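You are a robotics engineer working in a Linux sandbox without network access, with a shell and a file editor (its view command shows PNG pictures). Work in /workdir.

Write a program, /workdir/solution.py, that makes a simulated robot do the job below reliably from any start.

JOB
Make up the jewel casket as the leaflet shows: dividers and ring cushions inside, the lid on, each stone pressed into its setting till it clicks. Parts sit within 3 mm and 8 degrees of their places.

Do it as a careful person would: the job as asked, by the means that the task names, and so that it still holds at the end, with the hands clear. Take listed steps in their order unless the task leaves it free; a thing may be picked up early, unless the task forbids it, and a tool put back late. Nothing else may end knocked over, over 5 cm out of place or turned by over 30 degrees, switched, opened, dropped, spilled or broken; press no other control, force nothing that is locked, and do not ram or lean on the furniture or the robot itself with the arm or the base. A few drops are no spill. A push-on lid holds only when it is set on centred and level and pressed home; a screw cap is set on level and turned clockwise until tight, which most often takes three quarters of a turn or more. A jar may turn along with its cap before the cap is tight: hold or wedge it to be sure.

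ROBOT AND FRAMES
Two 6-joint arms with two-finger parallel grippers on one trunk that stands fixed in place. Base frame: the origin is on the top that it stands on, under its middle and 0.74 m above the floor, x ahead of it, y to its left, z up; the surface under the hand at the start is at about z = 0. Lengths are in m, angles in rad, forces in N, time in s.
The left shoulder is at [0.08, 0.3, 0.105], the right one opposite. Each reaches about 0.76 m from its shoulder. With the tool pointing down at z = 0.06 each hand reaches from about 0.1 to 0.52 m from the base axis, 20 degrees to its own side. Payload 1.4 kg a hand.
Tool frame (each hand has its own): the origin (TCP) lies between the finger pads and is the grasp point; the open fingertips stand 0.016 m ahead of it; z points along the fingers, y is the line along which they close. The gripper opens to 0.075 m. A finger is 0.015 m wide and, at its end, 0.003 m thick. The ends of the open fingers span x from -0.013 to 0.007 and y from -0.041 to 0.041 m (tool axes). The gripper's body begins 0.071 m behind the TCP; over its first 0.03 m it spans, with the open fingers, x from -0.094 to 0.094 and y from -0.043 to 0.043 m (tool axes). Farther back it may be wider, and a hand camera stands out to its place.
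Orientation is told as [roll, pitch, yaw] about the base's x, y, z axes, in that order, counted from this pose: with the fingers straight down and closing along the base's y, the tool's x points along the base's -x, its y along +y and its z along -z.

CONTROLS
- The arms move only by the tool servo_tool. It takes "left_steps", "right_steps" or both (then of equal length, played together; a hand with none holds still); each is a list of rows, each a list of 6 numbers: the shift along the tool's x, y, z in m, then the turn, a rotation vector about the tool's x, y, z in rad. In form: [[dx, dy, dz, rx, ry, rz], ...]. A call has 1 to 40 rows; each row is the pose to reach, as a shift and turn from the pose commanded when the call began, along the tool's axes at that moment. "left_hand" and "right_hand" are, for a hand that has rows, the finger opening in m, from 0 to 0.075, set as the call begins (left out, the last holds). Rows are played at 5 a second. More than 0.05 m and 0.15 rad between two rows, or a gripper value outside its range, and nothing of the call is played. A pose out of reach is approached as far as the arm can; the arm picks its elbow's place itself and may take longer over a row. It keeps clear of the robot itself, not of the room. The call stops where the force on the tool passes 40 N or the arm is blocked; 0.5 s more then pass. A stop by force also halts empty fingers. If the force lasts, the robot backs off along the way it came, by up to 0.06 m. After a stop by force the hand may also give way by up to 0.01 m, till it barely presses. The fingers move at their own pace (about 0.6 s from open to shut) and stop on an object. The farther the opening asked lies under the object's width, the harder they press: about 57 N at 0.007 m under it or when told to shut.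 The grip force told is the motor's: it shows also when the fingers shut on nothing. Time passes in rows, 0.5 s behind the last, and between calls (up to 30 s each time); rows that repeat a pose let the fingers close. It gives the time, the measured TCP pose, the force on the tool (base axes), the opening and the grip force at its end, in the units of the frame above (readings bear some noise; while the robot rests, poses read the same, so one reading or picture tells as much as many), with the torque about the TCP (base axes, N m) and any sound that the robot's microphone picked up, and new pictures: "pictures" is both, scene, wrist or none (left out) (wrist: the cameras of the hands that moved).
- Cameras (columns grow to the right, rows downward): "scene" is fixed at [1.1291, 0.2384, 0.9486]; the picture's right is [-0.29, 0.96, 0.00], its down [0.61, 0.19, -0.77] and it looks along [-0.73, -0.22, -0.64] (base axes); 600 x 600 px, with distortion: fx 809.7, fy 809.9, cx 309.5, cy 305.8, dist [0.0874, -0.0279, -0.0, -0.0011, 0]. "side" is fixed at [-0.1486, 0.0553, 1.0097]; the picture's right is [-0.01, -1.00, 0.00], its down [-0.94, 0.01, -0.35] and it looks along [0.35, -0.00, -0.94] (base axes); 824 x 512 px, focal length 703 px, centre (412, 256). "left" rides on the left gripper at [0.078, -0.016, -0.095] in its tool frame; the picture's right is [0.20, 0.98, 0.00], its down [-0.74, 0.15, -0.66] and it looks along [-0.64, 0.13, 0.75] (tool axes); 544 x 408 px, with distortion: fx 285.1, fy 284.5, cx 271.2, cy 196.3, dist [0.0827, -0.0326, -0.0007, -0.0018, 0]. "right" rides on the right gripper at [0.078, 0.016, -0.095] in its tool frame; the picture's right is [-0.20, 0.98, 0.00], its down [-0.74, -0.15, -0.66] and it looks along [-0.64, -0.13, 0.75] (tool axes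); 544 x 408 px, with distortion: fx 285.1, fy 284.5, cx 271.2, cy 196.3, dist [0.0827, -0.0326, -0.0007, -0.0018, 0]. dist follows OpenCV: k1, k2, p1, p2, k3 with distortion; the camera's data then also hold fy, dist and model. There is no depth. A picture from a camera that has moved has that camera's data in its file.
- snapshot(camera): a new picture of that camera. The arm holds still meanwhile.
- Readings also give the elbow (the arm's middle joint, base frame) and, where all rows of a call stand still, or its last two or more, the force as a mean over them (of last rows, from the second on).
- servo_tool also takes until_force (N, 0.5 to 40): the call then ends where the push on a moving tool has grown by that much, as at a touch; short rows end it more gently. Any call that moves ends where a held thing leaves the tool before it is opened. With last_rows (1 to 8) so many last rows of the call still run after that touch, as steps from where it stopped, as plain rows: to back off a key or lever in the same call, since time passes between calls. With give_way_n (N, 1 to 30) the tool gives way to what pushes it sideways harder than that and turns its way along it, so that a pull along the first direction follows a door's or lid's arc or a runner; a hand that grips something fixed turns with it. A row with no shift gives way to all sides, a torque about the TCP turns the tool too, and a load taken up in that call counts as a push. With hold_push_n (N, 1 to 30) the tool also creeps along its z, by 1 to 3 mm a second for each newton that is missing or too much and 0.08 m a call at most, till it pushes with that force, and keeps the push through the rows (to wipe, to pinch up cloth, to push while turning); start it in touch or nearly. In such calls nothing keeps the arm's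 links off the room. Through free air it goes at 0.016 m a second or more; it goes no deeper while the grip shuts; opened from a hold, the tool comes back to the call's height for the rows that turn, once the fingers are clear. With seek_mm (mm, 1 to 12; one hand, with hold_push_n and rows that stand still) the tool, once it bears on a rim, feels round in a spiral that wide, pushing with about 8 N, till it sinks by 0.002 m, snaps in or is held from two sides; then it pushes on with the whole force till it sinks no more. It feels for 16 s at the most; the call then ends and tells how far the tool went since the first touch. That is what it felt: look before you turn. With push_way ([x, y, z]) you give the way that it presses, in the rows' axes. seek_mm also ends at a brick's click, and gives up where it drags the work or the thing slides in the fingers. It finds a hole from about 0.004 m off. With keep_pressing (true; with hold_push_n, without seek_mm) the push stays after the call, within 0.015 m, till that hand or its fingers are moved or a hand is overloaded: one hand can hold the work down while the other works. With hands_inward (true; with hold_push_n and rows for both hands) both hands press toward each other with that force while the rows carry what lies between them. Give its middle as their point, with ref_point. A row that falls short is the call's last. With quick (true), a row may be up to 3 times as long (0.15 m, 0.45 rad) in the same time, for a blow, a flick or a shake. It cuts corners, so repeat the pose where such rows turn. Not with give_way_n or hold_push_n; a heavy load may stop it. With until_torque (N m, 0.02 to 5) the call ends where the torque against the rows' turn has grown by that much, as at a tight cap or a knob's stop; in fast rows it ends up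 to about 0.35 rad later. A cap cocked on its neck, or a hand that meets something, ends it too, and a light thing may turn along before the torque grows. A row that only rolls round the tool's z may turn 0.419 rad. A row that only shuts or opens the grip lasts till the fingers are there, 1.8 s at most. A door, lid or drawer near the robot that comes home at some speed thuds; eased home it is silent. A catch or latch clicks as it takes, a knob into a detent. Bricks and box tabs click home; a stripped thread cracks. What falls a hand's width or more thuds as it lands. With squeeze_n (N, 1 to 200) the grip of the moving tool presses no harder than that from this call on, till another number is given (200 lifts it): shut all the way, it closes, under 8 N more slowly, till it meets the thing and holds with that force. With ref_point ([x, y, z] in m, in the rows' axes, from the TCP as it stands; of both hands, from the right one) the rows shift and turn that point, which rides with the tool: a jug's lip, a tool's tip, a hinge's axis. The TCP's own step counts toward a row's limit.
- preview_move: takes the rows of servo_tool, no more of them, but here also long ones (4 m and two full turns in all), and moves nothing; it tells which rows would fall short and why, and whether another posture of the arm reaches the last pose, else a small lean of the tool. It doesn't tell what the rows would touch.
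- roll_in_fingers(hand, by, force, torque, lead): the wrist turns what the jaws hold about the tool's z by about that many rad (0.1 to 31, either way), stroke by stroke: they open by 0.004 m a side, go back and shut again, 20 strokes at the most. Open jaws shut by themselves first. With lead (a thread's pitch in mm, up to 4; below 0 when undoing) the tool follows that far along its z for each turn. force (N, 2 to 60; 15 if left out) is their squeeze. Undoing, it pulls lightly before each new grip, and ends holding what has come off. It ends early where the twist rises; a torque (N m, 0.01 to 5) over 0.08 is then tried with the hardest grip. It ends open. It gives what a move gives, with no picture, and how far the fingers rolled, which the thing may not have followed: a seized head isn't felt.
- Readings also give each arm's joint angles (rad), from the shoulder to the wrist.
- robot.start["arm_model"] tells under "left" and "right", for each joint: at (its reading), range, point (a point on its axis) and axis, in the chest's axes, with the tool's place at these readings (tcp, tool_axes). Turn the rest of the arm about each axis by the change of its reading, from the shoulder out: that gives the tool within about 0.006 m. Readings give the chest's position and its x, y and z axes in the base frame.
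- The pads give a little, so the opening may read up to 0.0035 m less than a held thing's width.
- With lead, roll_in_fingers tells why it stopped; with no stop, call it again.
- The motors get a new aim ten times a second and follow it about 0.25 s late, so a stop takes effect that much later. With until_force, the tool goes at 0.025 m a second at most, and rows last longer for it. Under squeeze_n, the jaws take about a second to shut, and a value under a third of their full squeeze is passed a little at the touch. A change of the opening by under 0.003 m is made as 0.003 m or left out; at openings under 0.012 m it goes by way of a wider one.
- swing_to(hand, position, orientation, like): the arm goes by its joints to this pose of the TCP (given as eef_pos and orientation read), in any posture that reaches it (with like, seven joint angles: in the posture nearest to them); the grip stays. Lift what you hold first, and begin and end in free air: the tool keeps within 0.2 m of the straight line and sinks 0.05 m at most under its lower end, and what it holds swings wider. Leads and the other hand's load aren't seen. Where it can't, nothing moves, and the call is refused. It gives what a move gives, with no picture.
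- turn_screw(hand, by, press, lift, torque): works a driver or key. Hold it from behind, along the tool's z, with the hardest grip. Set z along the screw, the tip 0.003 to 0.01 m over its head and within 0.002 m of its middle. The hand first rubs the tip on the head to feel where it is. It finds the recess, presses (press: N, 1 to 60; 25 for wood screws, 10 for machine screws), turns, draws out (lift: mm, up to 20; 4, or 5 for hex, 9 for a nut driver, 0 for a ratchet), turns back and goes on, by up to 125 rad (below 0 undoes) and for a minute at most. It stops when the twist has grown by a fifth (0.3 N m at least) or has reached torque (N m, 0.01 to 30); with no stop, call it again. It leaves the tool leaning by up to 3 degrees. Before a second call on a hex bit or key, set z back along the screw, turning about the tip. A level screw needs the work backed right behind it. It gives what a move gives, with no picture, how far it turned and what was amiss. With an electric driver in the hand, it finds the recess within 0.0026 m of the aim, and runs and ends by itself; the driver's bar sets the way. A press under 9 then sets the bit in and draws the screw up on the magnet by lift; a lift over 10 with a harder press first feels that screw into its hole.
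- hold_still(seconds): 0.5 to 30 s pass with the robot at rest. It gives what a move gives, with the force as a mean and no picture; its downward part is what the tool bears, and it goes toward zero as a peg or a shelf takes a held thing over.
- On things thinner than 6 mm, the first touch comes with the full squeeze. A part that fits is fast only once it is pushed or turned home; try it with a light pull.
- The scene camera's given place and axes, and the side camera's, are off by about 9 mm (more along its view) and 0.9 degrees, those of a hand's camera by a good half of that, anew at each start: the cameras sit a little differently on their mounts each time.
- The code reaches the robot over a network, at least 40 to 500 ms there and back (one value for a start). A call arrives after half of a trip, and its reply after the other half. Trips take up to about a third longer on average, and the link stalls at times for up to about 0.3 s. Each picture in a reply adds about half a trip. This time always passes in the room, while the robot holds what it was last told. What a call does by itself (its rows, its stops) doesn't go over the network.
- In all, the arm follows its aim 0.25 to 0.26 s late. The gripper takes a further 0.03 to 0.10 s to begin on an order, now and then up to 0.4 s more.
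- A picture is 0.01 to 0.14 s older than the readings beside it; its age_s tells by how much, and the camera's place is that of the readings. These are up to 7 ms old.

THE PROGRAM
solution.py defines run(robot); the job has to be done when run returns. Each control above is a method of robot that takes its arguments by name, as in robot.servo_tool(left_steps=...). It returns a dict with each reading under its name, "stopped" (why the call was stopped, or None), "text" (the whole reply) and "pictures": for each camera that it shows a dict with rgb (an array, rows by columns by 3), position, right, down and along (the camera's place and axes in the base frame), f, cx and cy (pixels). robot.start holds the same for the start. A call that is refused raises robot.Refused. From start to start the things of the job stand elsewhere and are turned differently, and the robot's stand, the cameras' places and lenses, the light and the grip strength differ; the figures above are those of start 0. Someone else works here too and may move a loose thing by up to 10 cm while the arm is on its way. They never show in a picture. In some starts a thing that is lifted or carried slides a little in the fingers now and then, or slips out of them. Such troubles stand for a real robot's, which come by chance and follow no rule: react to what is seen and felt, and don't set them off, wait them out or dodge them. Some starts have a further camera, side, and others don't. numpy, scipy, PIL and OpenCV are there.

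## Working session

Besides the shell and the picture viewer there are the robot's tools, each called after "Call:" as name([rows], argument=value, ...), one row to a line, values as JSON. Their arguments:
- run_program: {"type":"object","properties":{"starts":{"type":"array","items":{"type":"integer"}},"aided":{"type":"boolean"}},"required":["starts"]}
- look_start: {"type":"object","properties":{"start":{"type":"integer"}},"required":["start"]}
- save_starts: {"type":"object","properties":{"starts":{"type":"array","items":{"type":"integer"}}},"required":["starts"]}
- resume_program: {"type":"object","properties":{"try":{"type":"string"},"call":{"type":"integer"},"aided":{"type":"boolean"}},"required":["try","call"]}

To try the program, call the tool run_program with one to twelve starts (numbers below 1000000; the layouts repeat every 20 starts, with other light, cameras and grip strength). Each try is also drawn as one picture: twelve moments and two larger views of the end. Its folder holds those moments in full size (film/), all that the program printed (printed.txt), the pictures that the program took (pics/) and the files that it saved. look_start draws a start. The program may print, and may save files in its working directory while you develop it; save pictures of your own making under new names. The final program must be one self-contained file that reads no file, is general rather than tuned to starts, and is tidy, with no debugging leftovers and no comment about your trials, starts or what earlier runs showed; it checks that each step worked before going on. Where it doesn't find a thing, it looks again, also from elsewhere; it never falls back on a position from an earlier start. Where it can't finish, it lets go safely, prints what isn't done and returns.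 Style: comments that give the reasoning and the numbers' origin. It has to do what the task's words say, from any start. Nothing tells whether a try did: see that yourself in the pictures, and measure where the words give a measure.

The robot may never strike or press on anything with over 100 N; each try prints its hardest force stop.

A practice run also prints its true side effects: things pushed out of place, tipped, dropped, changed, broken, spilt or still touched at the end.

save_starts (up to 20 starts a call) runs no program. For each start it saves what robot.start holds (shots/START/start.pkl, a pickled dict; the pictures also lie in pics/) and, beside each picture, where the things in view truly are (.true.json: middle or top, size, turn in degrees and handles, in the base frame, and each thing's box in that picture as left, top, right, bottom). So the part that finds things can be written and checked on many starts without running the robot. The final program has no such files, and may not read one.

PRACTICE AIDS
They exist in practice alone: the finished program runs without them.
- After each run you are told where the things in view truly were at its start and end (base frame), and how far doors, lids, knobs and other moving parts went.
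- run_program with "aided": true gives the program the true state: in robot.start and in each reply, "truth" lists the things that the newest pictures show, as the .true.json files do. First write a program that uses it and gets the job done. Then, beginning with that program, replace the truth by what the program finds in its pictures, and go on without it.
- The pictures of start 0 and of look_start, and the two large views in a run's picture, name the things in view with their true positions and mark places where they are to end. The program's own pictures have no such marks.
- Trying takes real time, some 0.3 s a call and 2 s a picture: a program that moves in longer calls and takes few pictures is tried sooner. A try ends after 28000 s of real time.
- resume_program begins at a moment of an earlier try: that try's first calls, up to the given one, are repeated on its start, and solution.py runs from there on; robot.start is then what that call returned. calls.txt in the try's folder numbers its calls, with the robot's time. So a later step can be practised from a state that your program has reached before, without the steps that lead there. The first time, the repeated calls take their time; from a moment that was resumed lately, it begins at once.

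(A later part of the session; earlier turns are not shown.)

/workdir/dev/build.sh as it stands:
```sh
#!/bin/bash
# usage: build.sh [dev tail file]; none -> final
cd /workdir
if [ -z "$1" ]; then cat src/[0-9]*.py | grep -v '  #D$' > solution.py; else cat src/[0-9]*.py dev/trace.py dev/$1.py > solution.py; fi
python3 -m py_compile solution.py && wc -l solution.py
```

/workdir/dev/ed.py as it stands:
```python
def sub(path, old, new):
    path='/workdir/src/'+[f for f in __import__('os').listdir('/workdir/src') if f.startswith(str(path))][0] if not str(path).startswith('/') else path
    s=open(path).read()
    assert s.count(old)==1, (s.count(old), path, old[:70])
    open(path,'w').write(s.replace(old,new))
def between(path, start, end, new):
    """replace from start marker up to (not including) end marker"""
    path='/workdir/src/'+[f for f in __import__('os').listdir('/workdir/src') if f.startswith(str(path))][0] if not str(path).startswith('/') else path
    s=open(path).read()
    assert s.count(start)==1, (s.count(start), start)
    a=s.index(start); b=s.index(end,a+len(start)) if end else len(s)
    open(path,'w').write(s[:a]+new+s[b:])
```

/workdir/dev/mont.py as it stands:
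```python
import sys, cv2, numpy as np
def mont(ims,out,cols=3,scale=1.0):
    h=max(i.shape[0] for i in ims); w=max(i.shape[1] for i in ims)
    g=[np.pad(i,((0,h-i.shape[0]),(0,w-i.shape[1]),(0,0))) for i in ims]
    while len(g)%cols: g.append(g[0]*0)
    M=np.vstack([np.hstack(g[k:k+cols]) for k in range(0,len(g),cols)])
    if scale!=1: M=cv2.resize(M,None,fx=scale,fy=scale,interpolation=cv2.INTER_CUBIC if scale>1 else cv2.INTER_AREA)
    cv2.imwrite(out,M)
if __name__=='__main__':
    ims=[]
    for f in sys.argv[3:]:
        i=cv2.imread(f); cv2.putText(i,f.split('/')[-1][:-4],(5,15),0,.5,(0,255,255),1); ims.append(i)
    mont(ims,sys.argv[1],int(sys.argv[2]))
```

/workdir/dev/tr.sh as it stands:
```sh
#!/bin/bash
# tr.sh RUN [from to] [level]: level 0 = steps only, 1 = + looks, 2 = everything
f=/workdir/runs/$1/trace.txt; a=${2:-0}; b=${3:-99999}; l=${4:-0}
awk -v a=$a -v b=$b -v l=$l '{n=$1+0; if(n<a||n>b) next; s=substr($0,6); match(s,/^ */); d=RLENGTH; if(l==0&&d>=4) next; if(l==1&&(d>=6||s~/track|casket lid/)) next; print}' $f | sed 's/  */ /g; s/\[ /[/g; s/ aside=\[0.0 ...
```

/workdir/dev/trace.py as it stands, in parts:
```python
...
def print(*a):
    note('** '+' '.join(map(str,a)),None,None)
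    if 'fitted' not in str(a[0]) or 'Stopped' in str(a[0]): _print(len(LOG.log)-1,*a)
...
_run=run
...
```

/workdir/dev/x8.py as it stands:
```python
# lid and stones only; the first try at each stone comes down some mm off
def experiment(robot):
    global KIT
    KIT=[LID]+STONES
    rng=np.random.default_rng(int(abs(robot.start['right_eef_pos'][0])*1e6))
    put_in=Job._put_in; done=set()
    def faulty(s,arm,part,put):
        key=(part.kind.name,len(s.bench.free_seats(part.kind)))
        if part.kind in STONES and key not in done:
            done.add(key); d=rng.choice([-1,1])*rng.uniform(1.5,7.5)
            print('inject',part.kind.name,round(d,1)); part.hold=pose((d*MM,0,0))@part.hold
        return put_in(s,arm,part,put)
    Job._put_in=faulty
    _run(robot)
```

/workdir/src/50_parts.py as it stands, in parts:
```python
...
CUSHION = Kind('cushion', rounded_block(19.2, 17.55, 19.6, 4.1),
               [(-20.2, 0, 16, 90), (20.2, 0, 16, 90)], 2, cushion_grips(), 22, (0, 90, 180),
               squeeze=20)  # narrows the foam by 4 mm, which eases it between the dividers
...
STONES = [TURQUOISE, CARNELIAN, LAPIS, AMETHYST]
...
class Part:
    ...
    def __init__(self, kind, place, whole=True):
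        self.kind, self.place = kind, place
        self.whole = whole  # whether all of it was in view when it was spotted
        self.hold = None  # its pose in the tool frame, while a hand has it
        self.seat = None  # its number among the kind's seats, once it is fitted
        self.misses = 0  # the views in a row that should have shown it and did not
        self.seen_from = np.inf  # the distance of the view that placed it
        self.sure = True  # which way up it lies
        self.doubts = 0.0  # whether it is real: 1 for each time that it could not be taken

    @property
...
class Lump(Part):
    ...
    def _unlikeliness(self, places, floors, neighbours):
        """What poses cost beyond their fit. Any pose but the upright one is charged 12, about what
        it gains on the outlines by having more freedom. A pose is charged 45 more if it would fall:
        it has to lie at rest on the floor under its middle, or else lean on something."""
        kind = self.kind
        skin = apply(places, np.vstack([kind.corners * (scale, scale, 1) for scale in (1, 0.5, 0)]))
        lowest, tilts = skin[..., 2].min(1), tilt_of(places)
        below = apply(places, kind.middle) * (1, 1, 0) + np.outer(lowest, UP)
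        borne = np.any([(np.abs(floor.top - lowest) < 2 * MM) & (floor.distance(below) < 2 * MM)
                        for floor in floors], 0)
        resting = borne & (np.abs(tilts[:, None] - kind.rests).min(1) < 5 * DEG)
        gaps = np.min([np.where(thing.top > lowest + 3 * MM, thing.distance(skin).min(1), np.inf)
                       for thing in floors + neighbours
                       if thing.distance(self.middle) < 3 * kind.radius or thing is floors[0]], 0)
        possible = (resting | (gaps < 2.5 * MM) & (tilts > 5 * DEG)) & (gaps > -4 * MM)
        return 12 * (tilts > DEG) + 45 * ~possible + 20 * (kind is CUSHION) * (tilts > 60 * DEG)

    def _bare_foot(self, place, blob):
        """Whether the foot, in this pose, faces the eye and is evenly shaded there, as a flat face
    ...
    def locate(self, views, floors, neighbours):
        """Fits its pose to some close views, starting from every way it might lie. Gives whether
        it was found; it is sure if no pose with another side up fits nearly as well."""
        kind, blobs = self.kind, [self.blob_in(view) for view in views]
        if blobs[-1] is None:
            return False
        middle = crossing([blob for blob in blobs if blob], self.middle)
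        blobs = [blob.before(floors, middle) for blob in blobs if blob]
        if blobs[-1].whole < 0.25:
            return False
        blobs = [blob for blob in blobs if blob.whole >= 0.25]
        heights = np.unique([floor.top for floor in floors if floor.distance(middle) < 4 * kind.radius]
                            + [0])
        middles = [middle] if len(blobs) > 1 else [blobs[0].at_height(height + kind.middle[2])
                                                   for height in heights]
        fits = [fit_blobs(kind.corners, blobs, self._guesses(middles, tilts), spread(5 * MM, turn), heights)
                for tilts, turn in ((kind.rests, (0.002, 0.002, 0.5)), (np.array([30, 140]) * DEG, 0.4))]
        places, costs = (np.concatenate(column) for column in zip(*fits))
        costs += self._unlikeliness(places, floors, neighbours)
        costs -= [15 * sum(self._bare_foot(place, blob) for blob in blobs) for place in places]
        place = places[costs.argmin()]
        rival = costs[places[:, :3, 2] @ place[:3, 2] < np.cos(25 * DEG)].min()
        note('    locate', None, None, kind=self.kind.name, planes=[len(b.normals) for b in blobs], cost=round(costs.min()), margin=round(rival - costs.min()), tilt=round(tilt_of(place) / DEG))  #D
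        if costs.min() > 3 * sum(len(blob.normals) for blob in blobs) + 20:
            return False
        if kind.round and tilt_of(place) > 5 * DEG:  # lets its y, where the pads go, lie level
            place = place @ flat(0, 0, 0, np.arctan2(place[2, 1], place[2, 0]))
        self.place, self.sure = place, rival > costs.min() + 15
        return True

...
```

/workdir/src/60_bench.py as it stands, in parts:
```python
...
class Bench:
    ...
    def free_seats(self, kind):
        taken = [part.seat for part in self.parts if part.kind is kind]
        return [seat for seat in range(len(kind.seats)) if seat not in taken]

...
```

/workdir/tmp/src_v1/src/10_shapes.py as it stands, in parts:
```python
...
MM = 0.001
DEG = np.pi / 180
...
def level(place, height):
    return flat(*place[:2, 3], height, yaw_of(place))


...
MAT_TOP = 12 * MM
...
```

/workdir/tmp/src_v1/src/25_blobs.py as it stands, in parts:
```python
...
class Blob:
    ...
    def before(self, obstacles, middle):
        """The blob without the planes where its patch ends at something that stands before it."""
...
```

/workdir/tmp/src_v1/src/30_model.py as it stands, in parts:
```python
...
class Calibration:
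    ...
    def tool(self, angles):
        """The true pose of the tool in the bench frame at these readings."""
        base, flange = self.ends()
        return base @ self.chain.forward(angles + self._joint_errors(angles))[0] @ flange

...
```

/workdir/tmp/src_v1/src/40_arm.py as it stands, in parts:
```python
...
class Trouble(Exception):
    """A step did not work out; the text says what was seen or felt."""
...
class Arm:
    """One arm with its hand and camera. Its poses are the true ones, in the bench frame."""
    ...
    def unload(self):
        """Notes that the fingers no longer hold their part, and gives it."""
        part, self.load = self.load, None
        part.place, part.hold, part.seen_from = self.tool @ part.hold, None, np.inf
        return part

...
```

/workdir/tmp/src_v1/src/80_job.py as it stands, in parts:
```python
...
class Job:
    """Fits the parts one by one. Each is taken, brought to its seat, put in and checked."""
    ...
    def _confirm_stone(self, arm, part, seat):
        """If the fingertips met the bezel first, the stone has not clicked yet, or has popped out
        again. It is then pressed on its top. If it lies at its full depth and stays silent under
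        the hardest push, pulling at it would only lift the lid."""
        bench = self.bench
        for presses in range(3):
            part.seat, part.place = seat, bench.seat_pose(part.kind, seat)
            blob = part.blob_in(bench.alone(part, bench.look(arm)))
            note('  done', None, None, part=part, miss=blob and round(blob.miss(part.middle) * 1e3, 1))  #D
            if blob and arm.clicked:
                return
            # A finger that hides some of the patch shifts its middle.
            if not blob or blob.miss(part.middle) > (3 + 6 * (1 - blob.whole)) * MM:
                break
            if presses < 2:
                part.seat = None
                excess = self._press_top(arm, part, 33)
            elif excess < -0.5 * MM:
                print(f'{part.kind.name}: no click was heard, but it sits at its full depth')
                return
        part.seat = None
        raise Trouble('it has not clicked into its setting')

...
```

```bash
cd /workdir; bash dev/tr.sh 037_start212 379 860 1 | grep -v "pick \|hold \|in hand\|mount\|preview" | cut -c1-150
```

```text
 379 ** inject turquoise 3.7
 379 put r d[-193.1 -179.6 -30.4] r[-0.6 -0.4 -113.7] at[-166 -226 39] seat=0
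 405 no click r d[-1.3 1.5 -0.9] r[0.5 0.4 -0.1] at[24 -42 67]
 405 in r d[-1.3 1.5 -0.9] r[0.5 0.4 -0.1] at[24 -42 67]
 411 done est[29.2 -50.2 56.1] y90 t0 true[29 -49 58] y109 t21 miss=0.9
 423 touch r d[-0.6 -0.3 1.1] r[0.1 -0.0 -0.1] at[28 -50 79] across=0.5 excess=1.1
 430 no click r d[-3.2 -0.3 -7.4] r[-0.7 1.0 -0.0] at[26 -50 70]
 434 done est[29.0 -50.2 56.1] y90 t0 true[29 -49 58] y109 t20 miss=1.4
 444 touch r d[-0.2 0.1 1.1] r[0.1 0.1 -0.0] at[28 -49 79] across=0.5 excess=1.1
 451 no click r d[-3.0 -0.1 -7.7] r[-0.5 1.1 -0.1] at[26 -49 70]
 455 done est[29.1 -50.1 56.1] y90 t0 true[29 -49 58] y109 t19 miss=1.2
 455 ** turquoise: it has not clicked into its setting
 462 take kind=turquoise at=[29.1 -50.1 56.1]
 466 locate kind=turquoise planes=[36] cost=16 margin=1 tilt=0
 471 locate kind=turquoise planes=[36, 36] cost=34 margin=14 tilt=14
 476 locate kind=turquoise planes=[36, 36, 36] cost=88 margin=9 tilt=164
 483 locate kind=turquoise planes=[36, 36, 36, 36] cost=90 margin=16 tilt=18
 489 locate kind=turquoise planes=[36, 36, 36, 36] cost=102 margin=15 tilt=160
 495 locate kind=turquoise planes=[36, 36, 36] cost=94 margin=5 tilt=135
 505 closed r d[-0.3 0.2 0.7] r[-0.0 -0.0 -0.2] at[28 -46 69] gap=12.2 width=14.0
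 508 set down r d[122.1 19.7 56.6] r[-36.8 -26.8 -26.1] at[28 -46 87] tilt=90 on_mat=True
 530 take kind=turquoise at=[-99.9 -59.0 21.6]
 535 locate kind=turquoise planes=[36] cost=21 margin=2 tilt=90
 541 locate kind=turquoise planes=[36, 36] cost=59 margin=2 tilt=90
 546 locate kind=turquoise planes=[36, 36, 36] cost=68 margin=52 tilt=90
 551 locate kind=turquoise planes=[36, 36, 36] cost=64 margin=53 tilt=90
 559 closed r d[-0.7 -0.5 -0.9] r[-0.0 0.2 0.2] at[-92 -71 30] gap=12.6 width=14.0
 562 set down r d[-111.6 177.0 17.1] r[-28.3 80.7 -103.0] at[-93 -71 47] tilt=18 on_mat=True
 585 take kind=turquoise at=[19.4 -242.8 19.0]
 590 locate kind=turquoise planes=[36] cost=10 margin=10 tilt=0
 595 locate kind=turquoise planes=[36, 36] cost=17 margin=28 tilt=0
 604 closed r d[0.3 0.2 0.0] r[-0.0 -0.2 0.0] at[19 -244 32] gap=12.6 width=14.0
 607 put r d[-11.1 -193.4 -20.7] r[-0.2 0.2 -32.8] at[19 -243 49] seat=0
 625 !! heard=snap
 625 in r d[-1.3 0.9 -3.0] r[0.2 0.5 0.0] at[28 -49 66]
 631 done est[29.3 -50.5 55.9] y90 t0 true[29 -50 56] y-56 t0 miss=0.3
 631 ** turquoise: fitted
 631 take kind=turquoise at=[63.4 -287.2 19.0]
 636 locate kind=turquoise planes=[36] cost=14 margin=8 tilt=0
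 641 locate kind=turquoise planes=[36, 36] cost=21 margin=77 tilt=0
 648 closed r d[0.1 0.5 -0.4] r[0.1 0.1 0.2] at[64 -286 32] gap=12.2 width=14.0
 651 ** inject turquoise -4.3
 651 put r d[92.6 -235.7 -20.0] r[-0.2 0.4 -58.7] at[64 -286 49] seat=1
 672 no click r d[-2.9 -0.6 -1.1] r[-0.0 0.4 0.1] at[-29 -55 68]
 672 in r d[-2.9 -0.6 -1.1] r[-0.0 0.4 0.1] at[-29 -55 68]
 678 done est[-28.4 -50.6 56.3] y90 t0 true[-26 -56 59] y-31 t0 miss=3.3
 678 ** turquoise: it has not clicked into its setting
 681 take kind=turquoise at=[-28.4 -50.6 56.3]
 685 wider share=0.57 wider=0.56
 685 locate kind=turquoise planes=[36] cost=4 margin=12 tilt=0
 690 locate kind=turquoise planes=[36, 36] cost=28 margin=24 tilt=0
 698 closed r d[-0.0 -0.6 0.2] r[-0.1 -0.2 0.0] at[-25 -56 73] gap=12.6 width=14.0
 701 put r d[4.1 -6.1 19.8] r[-0.5 -0.0 -62.2] at[-25 -56 90] seat=1
 722 !! heard=snap
 722 in r d[0.4 2.2 -3.3] r[0.3 0.0 0.0] at[-28 -48 66]
 728 done est[-28.7 -50.7 56.4] y90 t0 true[-29 -50 56] y30 t0 miss=0.5
 728 ** turquoise: fitted
 728 take kind=carnelian at=[-155.1 -5.8 7.0]
 735 locate kind=carnelian planes=[35] cost=3 margin=54 tilt=0
 742 locate kind=carnelian planes=[35, 36] cost=13 margin=78 tilt=0
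 758 closed r d[0.2 -0.5 -1.0] r[-0.3 0.0 0.0] at[-155 -5 19] gap=12.6 width=14.0
 761 ** inject carnelian 6.0
 761 put r d[-124.8 -4.0 -32.2] r[-0.6 0.4 22.1] at[-155 -5 37] seat=1
 784 no click r d[-0.8 0.9 -0.6] r[0.2 0.4 0.0] at[-30 5 68]
 784 in r d[-0.8 0.9 -0.6] r[0.2 0.4 0.0] at[-30 5 68]
 790 done est[-29.6 -0.4 56.4] y90 t0 true[-30 3 58] y-88 t14 miss=3.6
 790 ** carnelian: it has not clicked into its setting
 793 take kind=carnelian at=[-29.6 -0.4 56.4]
 797 locate kind=carnelian planes=[33] cost=41 margin=3 tilt=134
 802 locate kind=carnelian planes=[33, 36] cost=149 margin=4 tilt=155
 807 locate kind=carnelian planes=[33, 36, 30] cost=239 margin=17 tilt=0
 812 locate kind=carnelian planes=[33, 36, 30, 35] cost=263 margin=36 tilt=158
 818 locate kind=carnelian planes=[30, 35, 34] cost=187 margin=23 tilt=159
 824 locate kind=carnelian planes=[30, 35, 34, 36] cost=265 margin=8 tilt=157
 831 locate kind=carnelian planes=[35, 36, 33] cost=182 margin=5 tilt=29
 837 locate kind=carnelian planes=[35, 36, 33, 33] cost=227 margin=0 tilt=25
 843 locate kind=carnelian planes=[36, 33, 33, 36] cost=206 margin=3 tilt=22
 843 ** carnelian: no sure grip was found
```

```bash
cd /workdir; python3 - <<'E'
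import sys; sys.path.insert(0,'dev')
from ed import *
sub('50','''        self.sure = True  # which way up it lies
''','''        self.sure = True  # which way up it lies
        self.perched = False  # whether it was left on a setting that it did not go into
''')
sub('50','''        possible = (resting | (gaps < 2.5 * MM) & (tilts > 5 * DEG)) & (gaps > -4 * MM)
''','''        possible = (resting | (gaps < 2.5 * MM) & (tilts > 5 * DEG)) & (gaps > -4 * MM)
        if self.perched:  # it may stand cocked in the bezel, which then hides the edge of its foot
            possible = (tilts < 35 * DEG) | possible & (np.abs(tilts - 90 * DEG) < 35 * DEG)
''')
sub('40','''        part.place, part.hold, part.seen_from = self.tool @ part.hold, None, np.inf
''','''        part.place, part.hold = self.tool @ part.hold, None
        part.seen_from, part.perched = np.inf, False
''')
sub('80','''        part.seat = None
        raise Trouble('it has not clicked into its setting')''','''        part.seat, part.perched = None, blob is not None
        raise Trouble('it has not clicked into its setting')''')
E
cat > dev/x9.py <<'E'
# every stone and cushion is dropped once somewhere on its way
def experiment(robot):
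    rng=np.random.default_rng(int(abs(robot.start['right_eef_pos'][0])*1e6))
    send=Arm.send; done=set(); S={'n':None}; J=[]
    init=Job.__init__
    def keep(s,r): init(s,r); J.append(s)
    Job.__init__=keep
    def faulty(s,rows,gap=None,**o):
        p=s.load
        if p is not None and (p.kind in STONES or p.kind is CUSHION):
            key=(p.kind.name,len(J[0].bench.free_seats(p.kind)))
            if key not in done:
                if S['n'] is None: S['n']=rng.integers(1,6)
                S['n']-=1
                if S['n']<0:
                    S['n']=None; done.add(key)
                    rows=np.array(rows)[:rng.integers(1,len(rows)+1)]
                    send(s,rows); send(s,np.zeros((1,6)),s.load_gap+.008,squeeze_n=200); s.aim=s.angles
                    print('drop',p.kind.name,np.round(s.tool[:3,3]*1e3))
                    s.unload(); p.place=level(p.place,MAT_TOP); raise Trouble('dropped (fitted)')
        return send(s,rows,gap,**o)
    Arm.send=faulty
    _run(robot)
E
bash dev/build.sh x9
```

```text
2625 solution.py
```

Call:
run_program(starts=[220], aided=true)

```text
start 220: the program ran to its end; ended at 1915 s after 1170 calls; force stops 0; side effects: none; picture: runs/038_start220/film.png
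truly, at the start (base frame, m): long divider middle [0.18, 0.202, 0.023], turned -90.0 degrees; short divider middle [0.275, 0.137, 0.023], turned 0.0 degrees; short divider middle [0.275, 0.192, 0.023], turned 0.0 degrees; ring cushion middle [0.319, 0.34, 0.01], turned 5.0 degrees; ring cushion middle [0.373, 0.263, 0.022], turned 162.0 degrees; casket lid middle [0.317, -0.148, 0.027], turned 165.0 degrees; round turquoise stone middle [0.171, -0.193, 0.019], turned -165.0 degrees; round turquoise stone middle [0.12, 0.004, 0.007], turned -2.0 degrees; round turquoise stone middle [0.334, 0.015, 0.019], turned -134.0 degrees; round turquoise stone middle [0.39, -0.327, 0.007], turned 124.0 degrees; oval carnelian stone middle [0.116, -0.094, 0.007], turned 39.0 degrees; oval carnelian stone middle [0.164, -0.317, 0.007], turned 158.0 degrees; square lapis stone middle [0.252, -0.278, 0.019], turned -131.0 degrees; square lapis stone middle [0.357, -0.276, 0.019], turned -128.0 degrees; round amethyst stone middle [0.431, -0.275, 0.008], turned -115.0 degrees; casket leaflet middle [0.511, 0.033, 0.133], turned -90.0 degrees
truly, at the end (base frame, m): long divider middle [0.265, 0.002, 0.027], turned -90.0 degrees; short divider middle [0.264, 0.024, 0.027], turned 1.0 degrees; short divider middle [0.265, -0.021, 0.027], turned 0.0 degrees; ring cushion middle [0.284, 0.002, 0.026], turned -90.0 degrees; ring cushion middle [0.245, 0.001, 0.026], turned 90.0 degrees; casket lid middle [0.317, -0.148, 0.027], turned 165.0 degrees; round turquoise stone middle [0.171, -0.193, 0.019], turned -165.0 degrees; round turquoise stone middle [0.12, 0.004, 0.007], turned -2.0 degrees; round turquoise stone middle [0.334, 0.015, 0.019], turned -134.0 degrees; round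 turquoise stone middle [0.39, -0.327, 0.007], turned 124.0 degrees; oval carnelian stone middle [0.116, -0.094, 0.007], turned 39.0 degrees; oval carnelian stone middle [0.164, -0.317, 0.007], turned 158.0 degrees; square lapis stone middle [0.252, -0.278, 0.019], turned -131.0 degrees; square lapis stone middle [0.357, -0.276, 0.019], turned -128.0 degrees; round amethyst stone middle [0.431, -0.275, 0.008], turned -115.0 degrees; casket body middle [0.265, 0.002, 0.029], turned -90.0 degrees
310 drop cushion [-21.0   1.0  83.0]
353 cushion: the fingers closed on nothing
384 cushion: the fingers closed on something wider
437 cushion: no sure grip was found
565 cushion: the fingers closed on something wider
640 cushion: no sure grip was found
694 cushion: the fingers closed on nothing
765 cushion: no sure grip was found
836 cushion: no sure grip was found
907 cushion: no sure grip was found
944 cushion: it is no longer where it was
998 cushion: the fingers closed on nothing
1052 cushion: no sure grip was found
1075 cushion: the fingers closed on nothing
1129 cushion: no sure grip was found
1166 cushion: it is no longer where it was
1166 Stopped, because the cushion could not be fitted. Not fitted: 1 x cushion, 1 x lid, 4 x turquoise, 2 x carnelian, 2 x lapis, 1 x amethyst.
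calls 1171 pics 187 cpu 273
```

```bash
cd /workdir; bash dev/tr.sh 038_start220 296 570 1 | grep -v "in hand\|mount\|preview" | sed 's/ r\[[^]]*\]//; s/ d\[[^]]*\]//' | cut -c1-140 | head -70; cat dev/pics.py
```

```text
 297 closed l at[108 260 38] gap=33.9 width=39.0
 299 hold est[107.7 260.2 21.9] y162 t0 true[109 261 22] y162 t0 slid=[-1.9 0.1 1.8 -4.8 2.2 -6.1] gap=33.9
 300 put l at[107 260 55] seat=0
 305 hold est[-20.4 -0.5 86.4] y90 t0 true[-20 0 86] y90 t0 slid=[1.8 -0.1 -0.4 -1.4 -5.0 -3.1] gap=33.9
 308 hold est[-20.2 -0.0 71.5] y90 t0 true[-20 0 71] y90 t1 slid=[2.3 0.6 -1.8 -5.8 -0.4 -10.6] gap=33.9
 310 ** drop cushion [-21.0 1.0 83.0]
 310 ** cushion: dropped (fitted)
 313 take kind=cushion at=[-21.6 1.5 21.8]
 313 pick l at[-22 2 109] est[-21.6 1.5 21.8] y90 t0 true[-20 0 71] y90 t1 score=3.19 lean=0 gap=55.0
 319 locate kind=cushion planes=[32] cost=62 margin=26 tilt=20
 319 pick r at[-54 -401 161] est[-21.0 0.6 32.4] y-91 t20 true[-21 1 26] y90 t0 score=3.23 lean=0 gap=55.0
 326 locate kind=cushion planes=[32, 31] cost=186 margin=20 tilt=24
 326 pick l at[-52 400 158] est[-20.8 0.4 37.7] y87 t24 true[-21 1 26] y90 t0 score=3.17 lean=6 gap=55.0
 332 locate kind=cushion planes=[32, 31, 28] cost=304 margin=20 tilt=24
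 332 locate kind=cushion planes=[28] cost=76 margin=6 tilt=27
 332 pick l at[-16 -2 86] est[-23.0 0.8 34.3] y83 t27 true[-21 1 26] y90 t0 score=3.09 lean=0 gap=55.0
 337 locate kind=cushion planes=[28, 33] cost=208 margin=20 tilt=29
 337 locate kind=cushion planes=[33] cost=89 margin=26 tilt=25
 337 pick r at[-53 -404 163] est[-17.2 1.3 32.1] y88 t25 true[-21 1 26] y90 t0 score=2.86 lean=18 gap=55.0
 343 locate kind=cushion planes=[33, 29] cost=173 margin=18 tilt=29
 343 pick r at[-14 2 78] est[-22.8 1.0 38.5] y90 t29 true[-21 1 26] y90 t0 score=3.74 lean=12 gap=55.0
 351 closed r at[-21 -18 52] gap=1.9 width=39.0
 353 ** cushion: the fingers closed on nothing
 356 take kind=cushion at=[-22.8 1.0 38.5]
 356 pick l at[-52 397 161] est[-22.8 1.0 38.5] y90 t29 true[-21 1 26] y90 t0 score=3.26 lean=24 gap=55.0
 362 locate kind=cushion planes=[33] cost=69 margin=21 tilt=21
 362 pick r at[-51 -402 163] est[-24.1 0.5 31.7] y-88 t21 true[-21 1 26] y91 t0 score=3.28 lean=0 gap=55.0
 369 wider share=0.6 wider=0.8
 369 locate kind=cushion planes=[33, 34] cost=317 margin=20 tilt=23
 369 locate kind=cushion planes=[34] cost=82 margin=21 tilt=27
 369 pick l at[-54 400 160] est[-20.2 1.6 37.2] y93 t27 true[-21 1 26] y91 t0 score=2.99 lean=12 gap=55.0
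 375 locate kind=cushion planes=[34, 24] cost=183 margin=24 tilt=27
 375 pick l at[-15 1 82] est[-20.9 -0.3 37.2] y92 t27 true[-21 1 26] y91 t0 score=3.11 lean=12 gap=55.0
 382 closed l at[-18 0 52] gap=45.3 width=39.0
 384 ** cushion: the fingers closed on something wider
 387 take kind=cushion at=[-20.9 -0.3 37.2]
 387 pick l at[-20 -2 110] est[-20.9 -0.3 37.2] y92 t27 true[-21 1 26] y91 t0 score=1.1 lean=12 gap=55.0
 392 locate kind=cushion planes=[34] cost=84 margin=23 tilt=22
 392 pick r at[-46 -405 162] est[-24.6 -10.5 26.4] y-0 t22 true[-21 1 26] y91 t0 score=2.62 lean=24 gap=55.0
 399 locate kind=cushion planes=[23, 26] cost=643 margin=3 tilt=177
 399 locate kind=cushion planes=[26] cost=483 margin=0 tilt=90
 399 pick r at[-23 -10 73] est[-24.6 -10.5 26.4] y-0 t22 true[-21 1 26] y91 t0 score=2.74 lean=18 gap=55.0
 404 locate kind=cushion planes=[32] cost=331 margin=23 tilt=66
 404 locate kind=cushion planes=[32] cost=331 margin=23 tilt=66
 404 pick r at[-9 -36 91] est[-24.6 -10.5 26.4] y-0 t22 true[-21 1 26] y91 t0 score=2.66 lean=24 gap=55.0
 409 locate kind=cushion planes=[28] cost=445 margin=3 tilt=45
 409 locate kind=cushion planes=[28] cost=445 margin=3 tilt=45
 409 pick r at[-23 -10 69] est[-24.6 -10.5 26.4] y-0 t22 true[-21 1 26] y91 t0 score=1.81 lean=24 gap=55.0
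 414 locate kind=cushion planes=[34] cost=595 margin=0 tilt=90
 414 locate kind=cushion planes=[34] cost=595 margin=0 tilt=90
 414 pick r at[-23 -8 90] est[-24.6 -10.5 26.4] y-0 t22 true[-21 1 26] y91 t0 score=2.75 lean=18 gap=55.0
 419 locate kind=cushion planes=[34] cost=106 margin=22 tilt=31
 419 pick l at[-49 399 159] est[-21.0 0.6 33.4] y-91 t31 true[-21 1 26] y91 t0 score=3.29 lean=0 gap=55.0
 426 locate kind=cushion planes=[34, 35] cost=322 margin=13 tilt=27
 426 locate kind=cushion planes=[35] cost=76 margin=18 tilt=33
 426 pick r at[-52 -404 161] est[-7.7 0.1 29.1] y83 t33 true[-21 1 26] y91 t0 score=-0.45 lean=21 gap=52.00000000000001
 432 locate kind=cushion planes=[35, 33] cost=328 margin=20 tilt=27
 432 locate kind=cushion planes=[33] cost=72 margin=21 tilt=16
 432 pick r at[-2 1 74] est[-20.1 1.2 32.1] y178 t16 true[-21 1 26] y91 t0 score=-0.07 lean=12 gap=55.0
 437 locate kind=cushion planes=[33, 34] cost=178 margin=21 tilt=14
 437 ** cushion: no sure grip was found
 456 take kind=cushion at=[53.3 338.5 9.8]
 456 pick l at[-51 399 158] est[53.3 338.5 9.8] y0 t0 true[54 338 10] y5 t0 score=3.82 lean=0 gap=55.0
 461 locate kind=cushion planes=[36] cost=9 margin=33 tilt=1
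 461 pick l at[56 339 50] est[52.9 337.5 10.3] y-175 t1 true[54 338 10] y5 t0 score=3.82 lean=0 gap=55.0
 466 locate kind=cushion planes=[36, 36] cost=19 margin=32 tilt=0
 466 pick l at[54 339 56] est[53.5 337.4 9.9] y5 t0 true[54 338 10] y5 t0 score=3.94 lean=0 gap=55.0
 475 closed l at[54 338 25] gap=34.1 width=39.0
 477 hold est[53.7 337.3 9.7] y5 t0 true[54 338 10] y5 t0 slid=[-2.4 -0.0 2.2 -3.6 0.2 -4.3] gap=34.1
 478 put l at[53 338 45] seat=1
from lg import *
# pics.py RUN cols scale crop(x0,y0,x1,y1|-) idx...   (believed parts drawn when env O=1)
L,V,O=load_log(sys.argv[1]);ims=[];s=float(sys.argv[3]);c=(0,0,544,408) if sys.argv[4]=='-' else eval(sys.argv[4])
for i in map(int,sys.argv[5:]):
    v=view_of(L,V,i); items=[]
    if os.environ.get('O') and i in V: items=[([Solid(KINDS[n].corners,'')],p) for n,p,h,se in V[i]['parts']]
    ims.append(overlay(v,items,s,c,text=i))
mont(ims,'/workdir/tmp/m.png',int(sys.argv[2]))
```

```bash
cd /workdir; for f in runs/0{1,2,3}*/trace.txt; do if grep -q "slipped\|left the tool" $f; then echo $f; grep -A1 -B1 "slipped\|left the tool" $f | cut -c1-140; fi; done 2>/dev/null | head -60; cat runs/035_start208/printed.txt | grep -v ": fitted"
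```

```text
runs/012_start2/trace.txt
 289 set down l d[-85.8  52.0  10.8] r[-29.3  29.0  50.6] at[-46 332  47] tilt=0
 291 !! stopped=stopped in row 9 (left hand): the held thing left the tool; the commanded pose is now the measured one heard=None
 291 ** cushion: the left arm was stopped in row 9 (left hand): the held thing left the tool; the commanded pose is now the measured one
 295       gap want=13.0 before=12.9 now=12.9
runs/013_start1/trace.txt
 442   hold est[  62.0 -175.5   26.9] y90 t0 true[  62 -175   27] y-90 t0 slid=[ 0.3 -0.1 -0.1 -0.2 -0.2 -0.1] gap=19.6
 443 !! stopped=stopped in row 4 (right hand): the held thing left the tool; the commanded pose is now the measured one heard=None
 443 ** lid: it slipped out of the fingers
 446       gap want=13.0 before=12.9 now=12.9
runs/013_start2/trace.txt
 485 put r d[  61.3 -175.1  -15.7] r[-0.0  0.8  0.3] at[  61 -177   55] seat=0
 486 !! stopped=stopped in row 3 (right hand): the held thing left the tool; the commanded pose is now the measured one heard=None
 486 ** lid: it slipped out of the fingers
 489       gap want=13.0 before=12.9 now=12.9
runs/022_start55/trace.txt
 775 set down r d[ 34.7 -98.7   4.3] r[-24.4  56.9  60.9] at[  46 -339   35] tilt=30 on_mat=True
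 778 !! stopped=stopped in row 3 (right hand): the held thing left the tool; the commanded pose is now the measured one heard=None
 778 ** carnelian: it slipped out of the fingers
 781       gap want=13.0 before=13.0 now=13.0
runs/022_start57/trace.txt
 373 put l d[-71.1 323.7  -4.3] r[-23.0 -10.6 -39.9] at[-92 324  51] seat=0
 374 !! stopped=stopped in row 4 (left hand): the held thing left the tool; the commanded pose is now the measured one heard=None
 374 ** cushion: it slipped out of the fingers
 378       gap want=13.0 before=13.0 now=13.0
runs/023_start42/trace.txt
 681 set down r d[-180.3  108.5    5.5] r[-39.1  55.7 -43.8] at[-164 -177   35] tilt=24 on_mat=True
 682 ** turquoise: it slipped out of the fingers
 683 !! stopped=stopped in row 1 (right hand): the held thing left the tool; the commanded pose is now the measured one heard=None
 683 ** turquoise: the right arm was stopped in row 1 (right hand): the held thing left the tool; the commanded pose is now the measured one
 686       gap want=13.0 before=13.0 now=13.0
runs/023_start44/trace.txt
 955   hold est[ -20.1 -141.5   52.3] y40 t9 true[ -20 -141   52] y40 t9 slid=[ 0.4  0.1  1.1 -0.1  4.0  0.1] gap=12.7
 956 !! stopped=stopped in row 3 (right hand): the held thing left the tool; the commanded pose is now the measured one heard=None
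 956 ** lapis: it slipped out of the fingers
 959       gap want=13.0 before=13.0 now=13.0
runs/023_start47/trace.txt
 739 put r d[   6.7 -268.8  -18.5] r[ -0.0   0.2 -88.1] at[ -22 -219   49] seat=3
 741 !! stopped=stopped in row 6 (right hand): the held thing left the tool; the commanded pose is now the measured one heard=thud
 741 ** turquoise: it slipped out of the fingers
 744       gap want=13.0 before=12.9 now=12.9
lapis: it slipped out of the fingers
lapis: the right arm was stopped in row 1 (right hand): the held thing left the tool; the commanded pose is now the measured one
```

```bash
cd /workdir; cat dev/loc.py; cat dev/lg.py
```

```text
from lg import *
import re
def cases(pattern):
    for f in sorted(glob.glob(f'/workdir/runs/{pattern}*/trace.txt')):
        run=f.split('/')[3]; L,V,O=load_log(run); cur=None; out=[]
        for l in open(f):
            if not l.split() or not l.split()[0].isdigit(): continue
            i=int(l.split()[0])
            if l[5:].startswith('take'):
                kind=l.split('kind=')[1].split(' at')[0]; at=np.array([float(x) for x in re.search(r'at=\[(.*?)\]',l).group(1).split()])*MM
                cur=dict(run=run,kind=KINDS[kind],at=at,start=i,idx=[]) if not KINDS[kind].marks else None
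                if cur: out.append(cur)
            elif cur and ('  closed' in l or '**' in l or '  result' in l): cur=None
            elif cur and ' track ' in l and i in V and i not in cur['idx']: cur['idx'].append(i)
        for c in out:
            if not c['idx']: continue
            T=[t for i in c['idx'] for t in L[i][2].get('truth',[]) if c['kind'].name in t['name']]
            if not T: continue
            t=min(T,key=lambda t:length(t['centre']-O-c['at']))
            if length(t['centre']-O-c['at'])>.02: continue
            c.update(true=np.array(t['centre'])-O,tilt=t['tilt'],yaw=t['yaw'],views=[view_of(L,V,i) for i in c['idx'][:4]])
            B=Bench.__new__(Bench); B.casket=V[c['idx'][0]]['casket']; B.lid=None; B.parts=[]; B.clips=[]; B.leaflet=None; B.furniture=lambda:[]
            for n,p,h,se in V[c['idx'][0]]['parts']:
                q=(Panel if KINDS[n].marks else Lump)(KINDS[n],p); q.seat=se
                if n=='lid' and se is not None: B.lid=q
                B.parts.append(q)
            same=[q for q in B.parts if q.kind is c['kind'] and length(q.middle-c['at'])<.03]
            if same: B.parts.remove(min(same,key=lambda q:length(q.middle-c['at'])))
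            c['part']=Lump(c['kind'],pose(c['at']-c['kind'].middle)); B.parts.append(c['part']); c['bench']=B
            yield c
def crop(c,k,size=34,scale=3,draw=True):
    v=c['views'][k]; px=v.project(c['true']).astype(int); s=size if c['kind'] is not CUSHION else size*2
    x0,y0=np.clip(px-s,0,(544-2*s,408-2*s)); 
    return overlay(v,[([Solid(c['kind'].corners,'')],c['part'].place)] if draw else [],scale*size/s,(x0,y0,x0+2*s,y0+2*s),text='%s:%d'%(c['run'][9:],c['idx'][k]))
if __name__=='__main__':
    import common; notes=[]
    common.note=lambda *a,**k: notes.append(k)
    for g in (Lump.locate.__globals__,): g['note']=common.note
    n=bad=0
    for pat in sys.argv[1:]:
      for c in cases(pat):
        p,B=c['part'],c['bench']; res=[]; wrong=False
        for k in range(len(c['views'])):
            notes.clear(); p.follow(c['views'][k],B.floors()) if k==0 else None
            ok=B.locate(p,c['views'][:k+1][-3:]); t=tilt_of(p.place)/DEG; e=(p.middle-c['true'])*1e3
            m=notes[-1] if notes else {}
            res.append('%s%3.0f %s'%('' if ok else 'NO',t,' '.join('%s'%v for kk,v in m.items() if kk not in('kind','tilt'))))
            if k>=1 and (not ok or abs(t-c['tilt'])>(8 if c['tilt']<60 else 15) or length(e[:2])>3): wrong=True
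        n+=1; bad+=wrong
        if wrong or (c['tilt']>4 and 'ALL' in os.environ): print('X' if wrong else ' ',c['run'][1:3]+'/'+c['run'][9:],c['idx'][0],c['kind'].name[:4],'T%d'%c['tilt'],'|'.join(res),np.round(e).astype(int))
    print(n,'cases',bad,'bad')
from common import *
def load_log(run):
    L,V,O=pickle.load(open(f'/workdir/runs/{run}/log.pkl','rb')); return L,V,O
def rgb(p): return cv2.imdecode(p['rgb'],1) if p['rgb'].ndim!=3 else p['rgb']
def history(L,side):
    """per call: index, commanded joint angles, read joint angles"""
    st=L[0][2]; ch=Chain(st['arm_model'][side],np.array(st['chest position']))
    def read(o):
        rough=np.array(o[side+'_joint angles'])[JOINTS]; return ch.solve(readpose(o,side),rough)[0]
    q=read(st); C=ch.forward(q)[0]; out=[(0,q,q)]; qc=q
    for i,(n,k,o,_) in enumerate(L):
        if side+'_steps' not in k: continue
        C=C@from_twist(np.array(k[side+'_steps'][-1])); q=read(o)
        if o['stopped']: C=ch.forward(q)[0]
        qc=ch.solve(C,q)[0]; out.append((i,qc,q))
    return ch,out
KINDS={k.name:k for k in KIT}
def view_of(L,V,i):
    (h,p),=L[i][2]['pictures'].items(); p=dict(p,rgb=rgb(p)); d=V.get(i)
    v=View(p,d['gain'] if d else np.ones(3))
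    if d:
        v.camera=d['camera']; v=v.without([apply(d['tool'],c) for c in [s.corners for s in finger_solids(d['gap'])]+[HAND_FACE]],3)
    return v
def truth(L,O,i,name=''):
    return [(t['name'],np.round((np.array(t['centre'])-O)*1e3).astype(int).tolist(),t['yaw'],t['tilt']) for t in L[i][2].get('truth',[]) if name in t['name']]
```

```bash
cd /workdir; cat dev/common.py | head -20; (time python3 dev/loc.py 018 034 037 038) 2>&1 | cut -c1-170 | tail -40 > tmp/loc_a.txt; grep -c . tmp/loc_a.txt; tail -30 tmp/loc_a.txt | cut -c1-40 | tr '\n' ';'
```

```text
import sys,glob,pickle,os
sys.path.insert(0,'/workdir/dev')
for _f in sorted(glob.glob('/workdir/src/[0-9]*.py')): exec(compile(open(_f).read(),_f,'exec'),globals())
from mont import mont
VERBOSE=0
def note(tag,arm,target,**k):
    if VERBOSE: print(tag,k)
np.set_printoptions(suppress=True,linewidth=200,precision=3)
def mount0(h):
    s=1 if h=='right' else -1
    z=np.array([-.6435,-s*.1335,.7537]);x=np.array([-s*.2028,.9792,0]);M=pose([.0778,s*.0162,-.095]);M[:3,:3]=Rotation.from_matrix(np.c_[x,np.cross(z,x),z]).as_matrix();return M
def readpose(o,h): r=o[h+'_orientation']; return tool_pose(o[h+'_eef_pos'],r[2],r[1],r[0])
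def overlay(view,items,s=1.5,crop=None,gamma=.8,text=''):
    x0,y0,x1,y1=crop or (0,0,544,300)
    im=cv2.resize((255*(np.clip(view.rgb[y0:y1,x0:x1,::-1],0,255)/255.)**gamma).astype('uint8'),None,fx=s,fy=s,interpolation=cv2.INTER_CUBIC)
    for solids,place in items:
        for so in solids:
            p,_=outline(apply(place,so.corners),view.eye,3/285/s*1.5)
            for u in view.project(p):
                u=(u-[x0,y0]+.5)*s-.5
27
X 18/32 58 carn T44 136 [36] 19 3|136 [3;X 18/38 39 carn T90  90 [36] 29 3|100 [3;X 34/40 803 carn T0   0 [30] 4 11| 20 [3;X 34/46 512 turq T0   0 [36] 19 2|  0 [3;X 37/212 194 turq T23  90 [36] 21 1| 21 ;X 37/212 466 turq T19   0 [36] 16 1| 14 ;X 37/212 797 carn T14 134 [33] 41 3|156 ;X 37/212 866 carn T39 145 [34] 18 1|125 ;X 37/212 1070 carn T14   0 [30] 20 6| 13;X 38/220 319 cush T0  20 [32] 62 26| 24 ;X 38/220 362 cush T0  21 [33] 69 21|NO 2;X 38/220 392 cush T0  22 [34] 84 23|NO 2;X 38/220 544 cush T0  19 [31] 98 21|NO 1;X 38/220 590 cush T0  26 [31] 63 20|NO 2;X 38/220 664 cush T0  33 [29] 44 38|NO 3;X 38/220 719 cush T0  21 [34] 50 24|NO 2;X 38/220 789 cush T0  30 [30] 76 16|NO 3;X 38/220 861 cush T0  21 [33] 110 20|NO ;X 38/220 951 cush T0  30 [35] 66 7| 22 [;X 38/220 1005 cush T0  22 [35] 123 12|NO;X 38/220 1060 cush T0  34 [30] 90 19| 41;X 38/220 1084 cush T0  29 [36] 113 18|NO;X 38/220 1156 cush T0  21 [10] 47 11|NO ;185 cases 23 bad;;real	1m13.186s;user	1m11.102s;sys	0m1.779s;
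```

```bash
cd /workdir; python3 - <<'E'
import sys; sys.path.insert(0,'dev')
from ed import *
sub('50','blob.before(floors, middle) for blob','blob.before(floors + neighbours, middle) for blob')
E
python3 dev/loc.py 018 034 037 038 2>&1 | cut -c1-150 | tail -40
```

```text
X 18/32 58 carn T44 136 [36] 19 3|136 [36, 33] 33 0| 41 [36, 33, 28] 49 37 [0 0 1]
X 18/38 39 carn T90  90 [36] 29 3|100 [36, 32] 80 2| 90 [36, 32, 36] 96 49 [-1  1  0]
X 34/40 803 carn T0   0 [30] 4 11| 20 [30, 35] 61 14|  0 [30, 35, 31] 82 19|  0 [35, 31, 30] 77 24 [0 0 1]
X 34/46 512 turq T0   0 [36] 19 2|  0 [36, 36] 49 4|  0 [36, 36, 36] 66 6| 22 [36, 36, 36] 66 1 [0 0 2]
X 37/212 194 turq T23  90 [36] 21 1| 21 [36, 36] 51 9| 19 [36, 36, 35] 73 67|  0 [36, 35, 36] 42 29 [ 1  0 -2]
X 37/212 466 turq T19   0 [36] 16 1| 14 [36, 36] 33 15|  0 [36, 36, 36] 98 26| 21 [36, 36, 36] 80 1 [ 0 -1  0]
X 37/212 797 carn T14 134 [33] 41 3|156 [33, 36] 149 3|163 [33, 36, 30] 210 25|160 [36, 30, 35] 171 25 [ 2 -1 -2]
X 37/212 866 carn T39 145 [34] 18 1|125 [34, 35] 29 6| 39 [34, 35, 27] 50 8| 39 [35, 27, 35] 53 21 [0 1 0]
X 37/212 1070 carn T14   0 [30] 20 6| 13 [30, 31] 89 22| 13 [30, 31, 35] 129 27| 31 [31, 35, 35] 103 0 [0 2 3]
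X 38/220 319 cush T0 NO  0 | 54 [15] 25 11| 36 [15, 12] 40 20|NO 36 [15, 17, 16] 199 2 [-2  0  7]
X 38/220 362 cush T0  21 [33] 69 21| 17 [13, 16] 51 21| 15 [13, 16, 12] 99 21 [-1  0  4]
X 38/220 392 cush T0   0 [10] 3 12|NO  0 |NO  0 |NO  0  [ -3 -11  -4]
X 38/220 544 cush T0 NO  0 |NO  0 |  0 [15] 12 2 [0 0 0]
X 38/220 590 cush T0 NO  0 |NO  0 |  0 [15] 27 10|NO  0  [-3  0  0]
X 38/220 664 cush T0 NO  0 | 45 [13] 30 0|NO 45 | 46 [13, 14] 91 4 [-1 -1 14]
X 38/220 719 cush T0  26 [15] 22 13|NO 26 | 13 [15, 9] 81 21|NO 13  [-2  5  4]
X 38/220 789 cush T0  30 [30] 76 16|NO 30 |  6 [13, 10] 83 9|NO  6  [1 0 1]
X 38/220 861 cush T0 NO  0 |NO  0 |  0 [9] 23 10|NO  0  [0 4 0]
X 38/220 951 cush T0 NO  0 |NO  0 |NO  0 |NO  0  [-5 -3 -4]
X 38/220 1005 cush T0 NO  0 |NO  0 |NO  0 |NO  0 [14, 14, 14] 165 23 [-3  0 11]
X 38/220 1060 cush T0 NO  0 | 42 [11] 23 18 [ 0 -1  5]
X 38/220 1084 cush T0 NO  0 |NO  0 | 32 [12] 29 3|NO 32  [2 2 6]
X 38/220 1156 cush T0 NO  0 |NO  0 |NO  0  [2 3 2]
185 cases 23 bad
```

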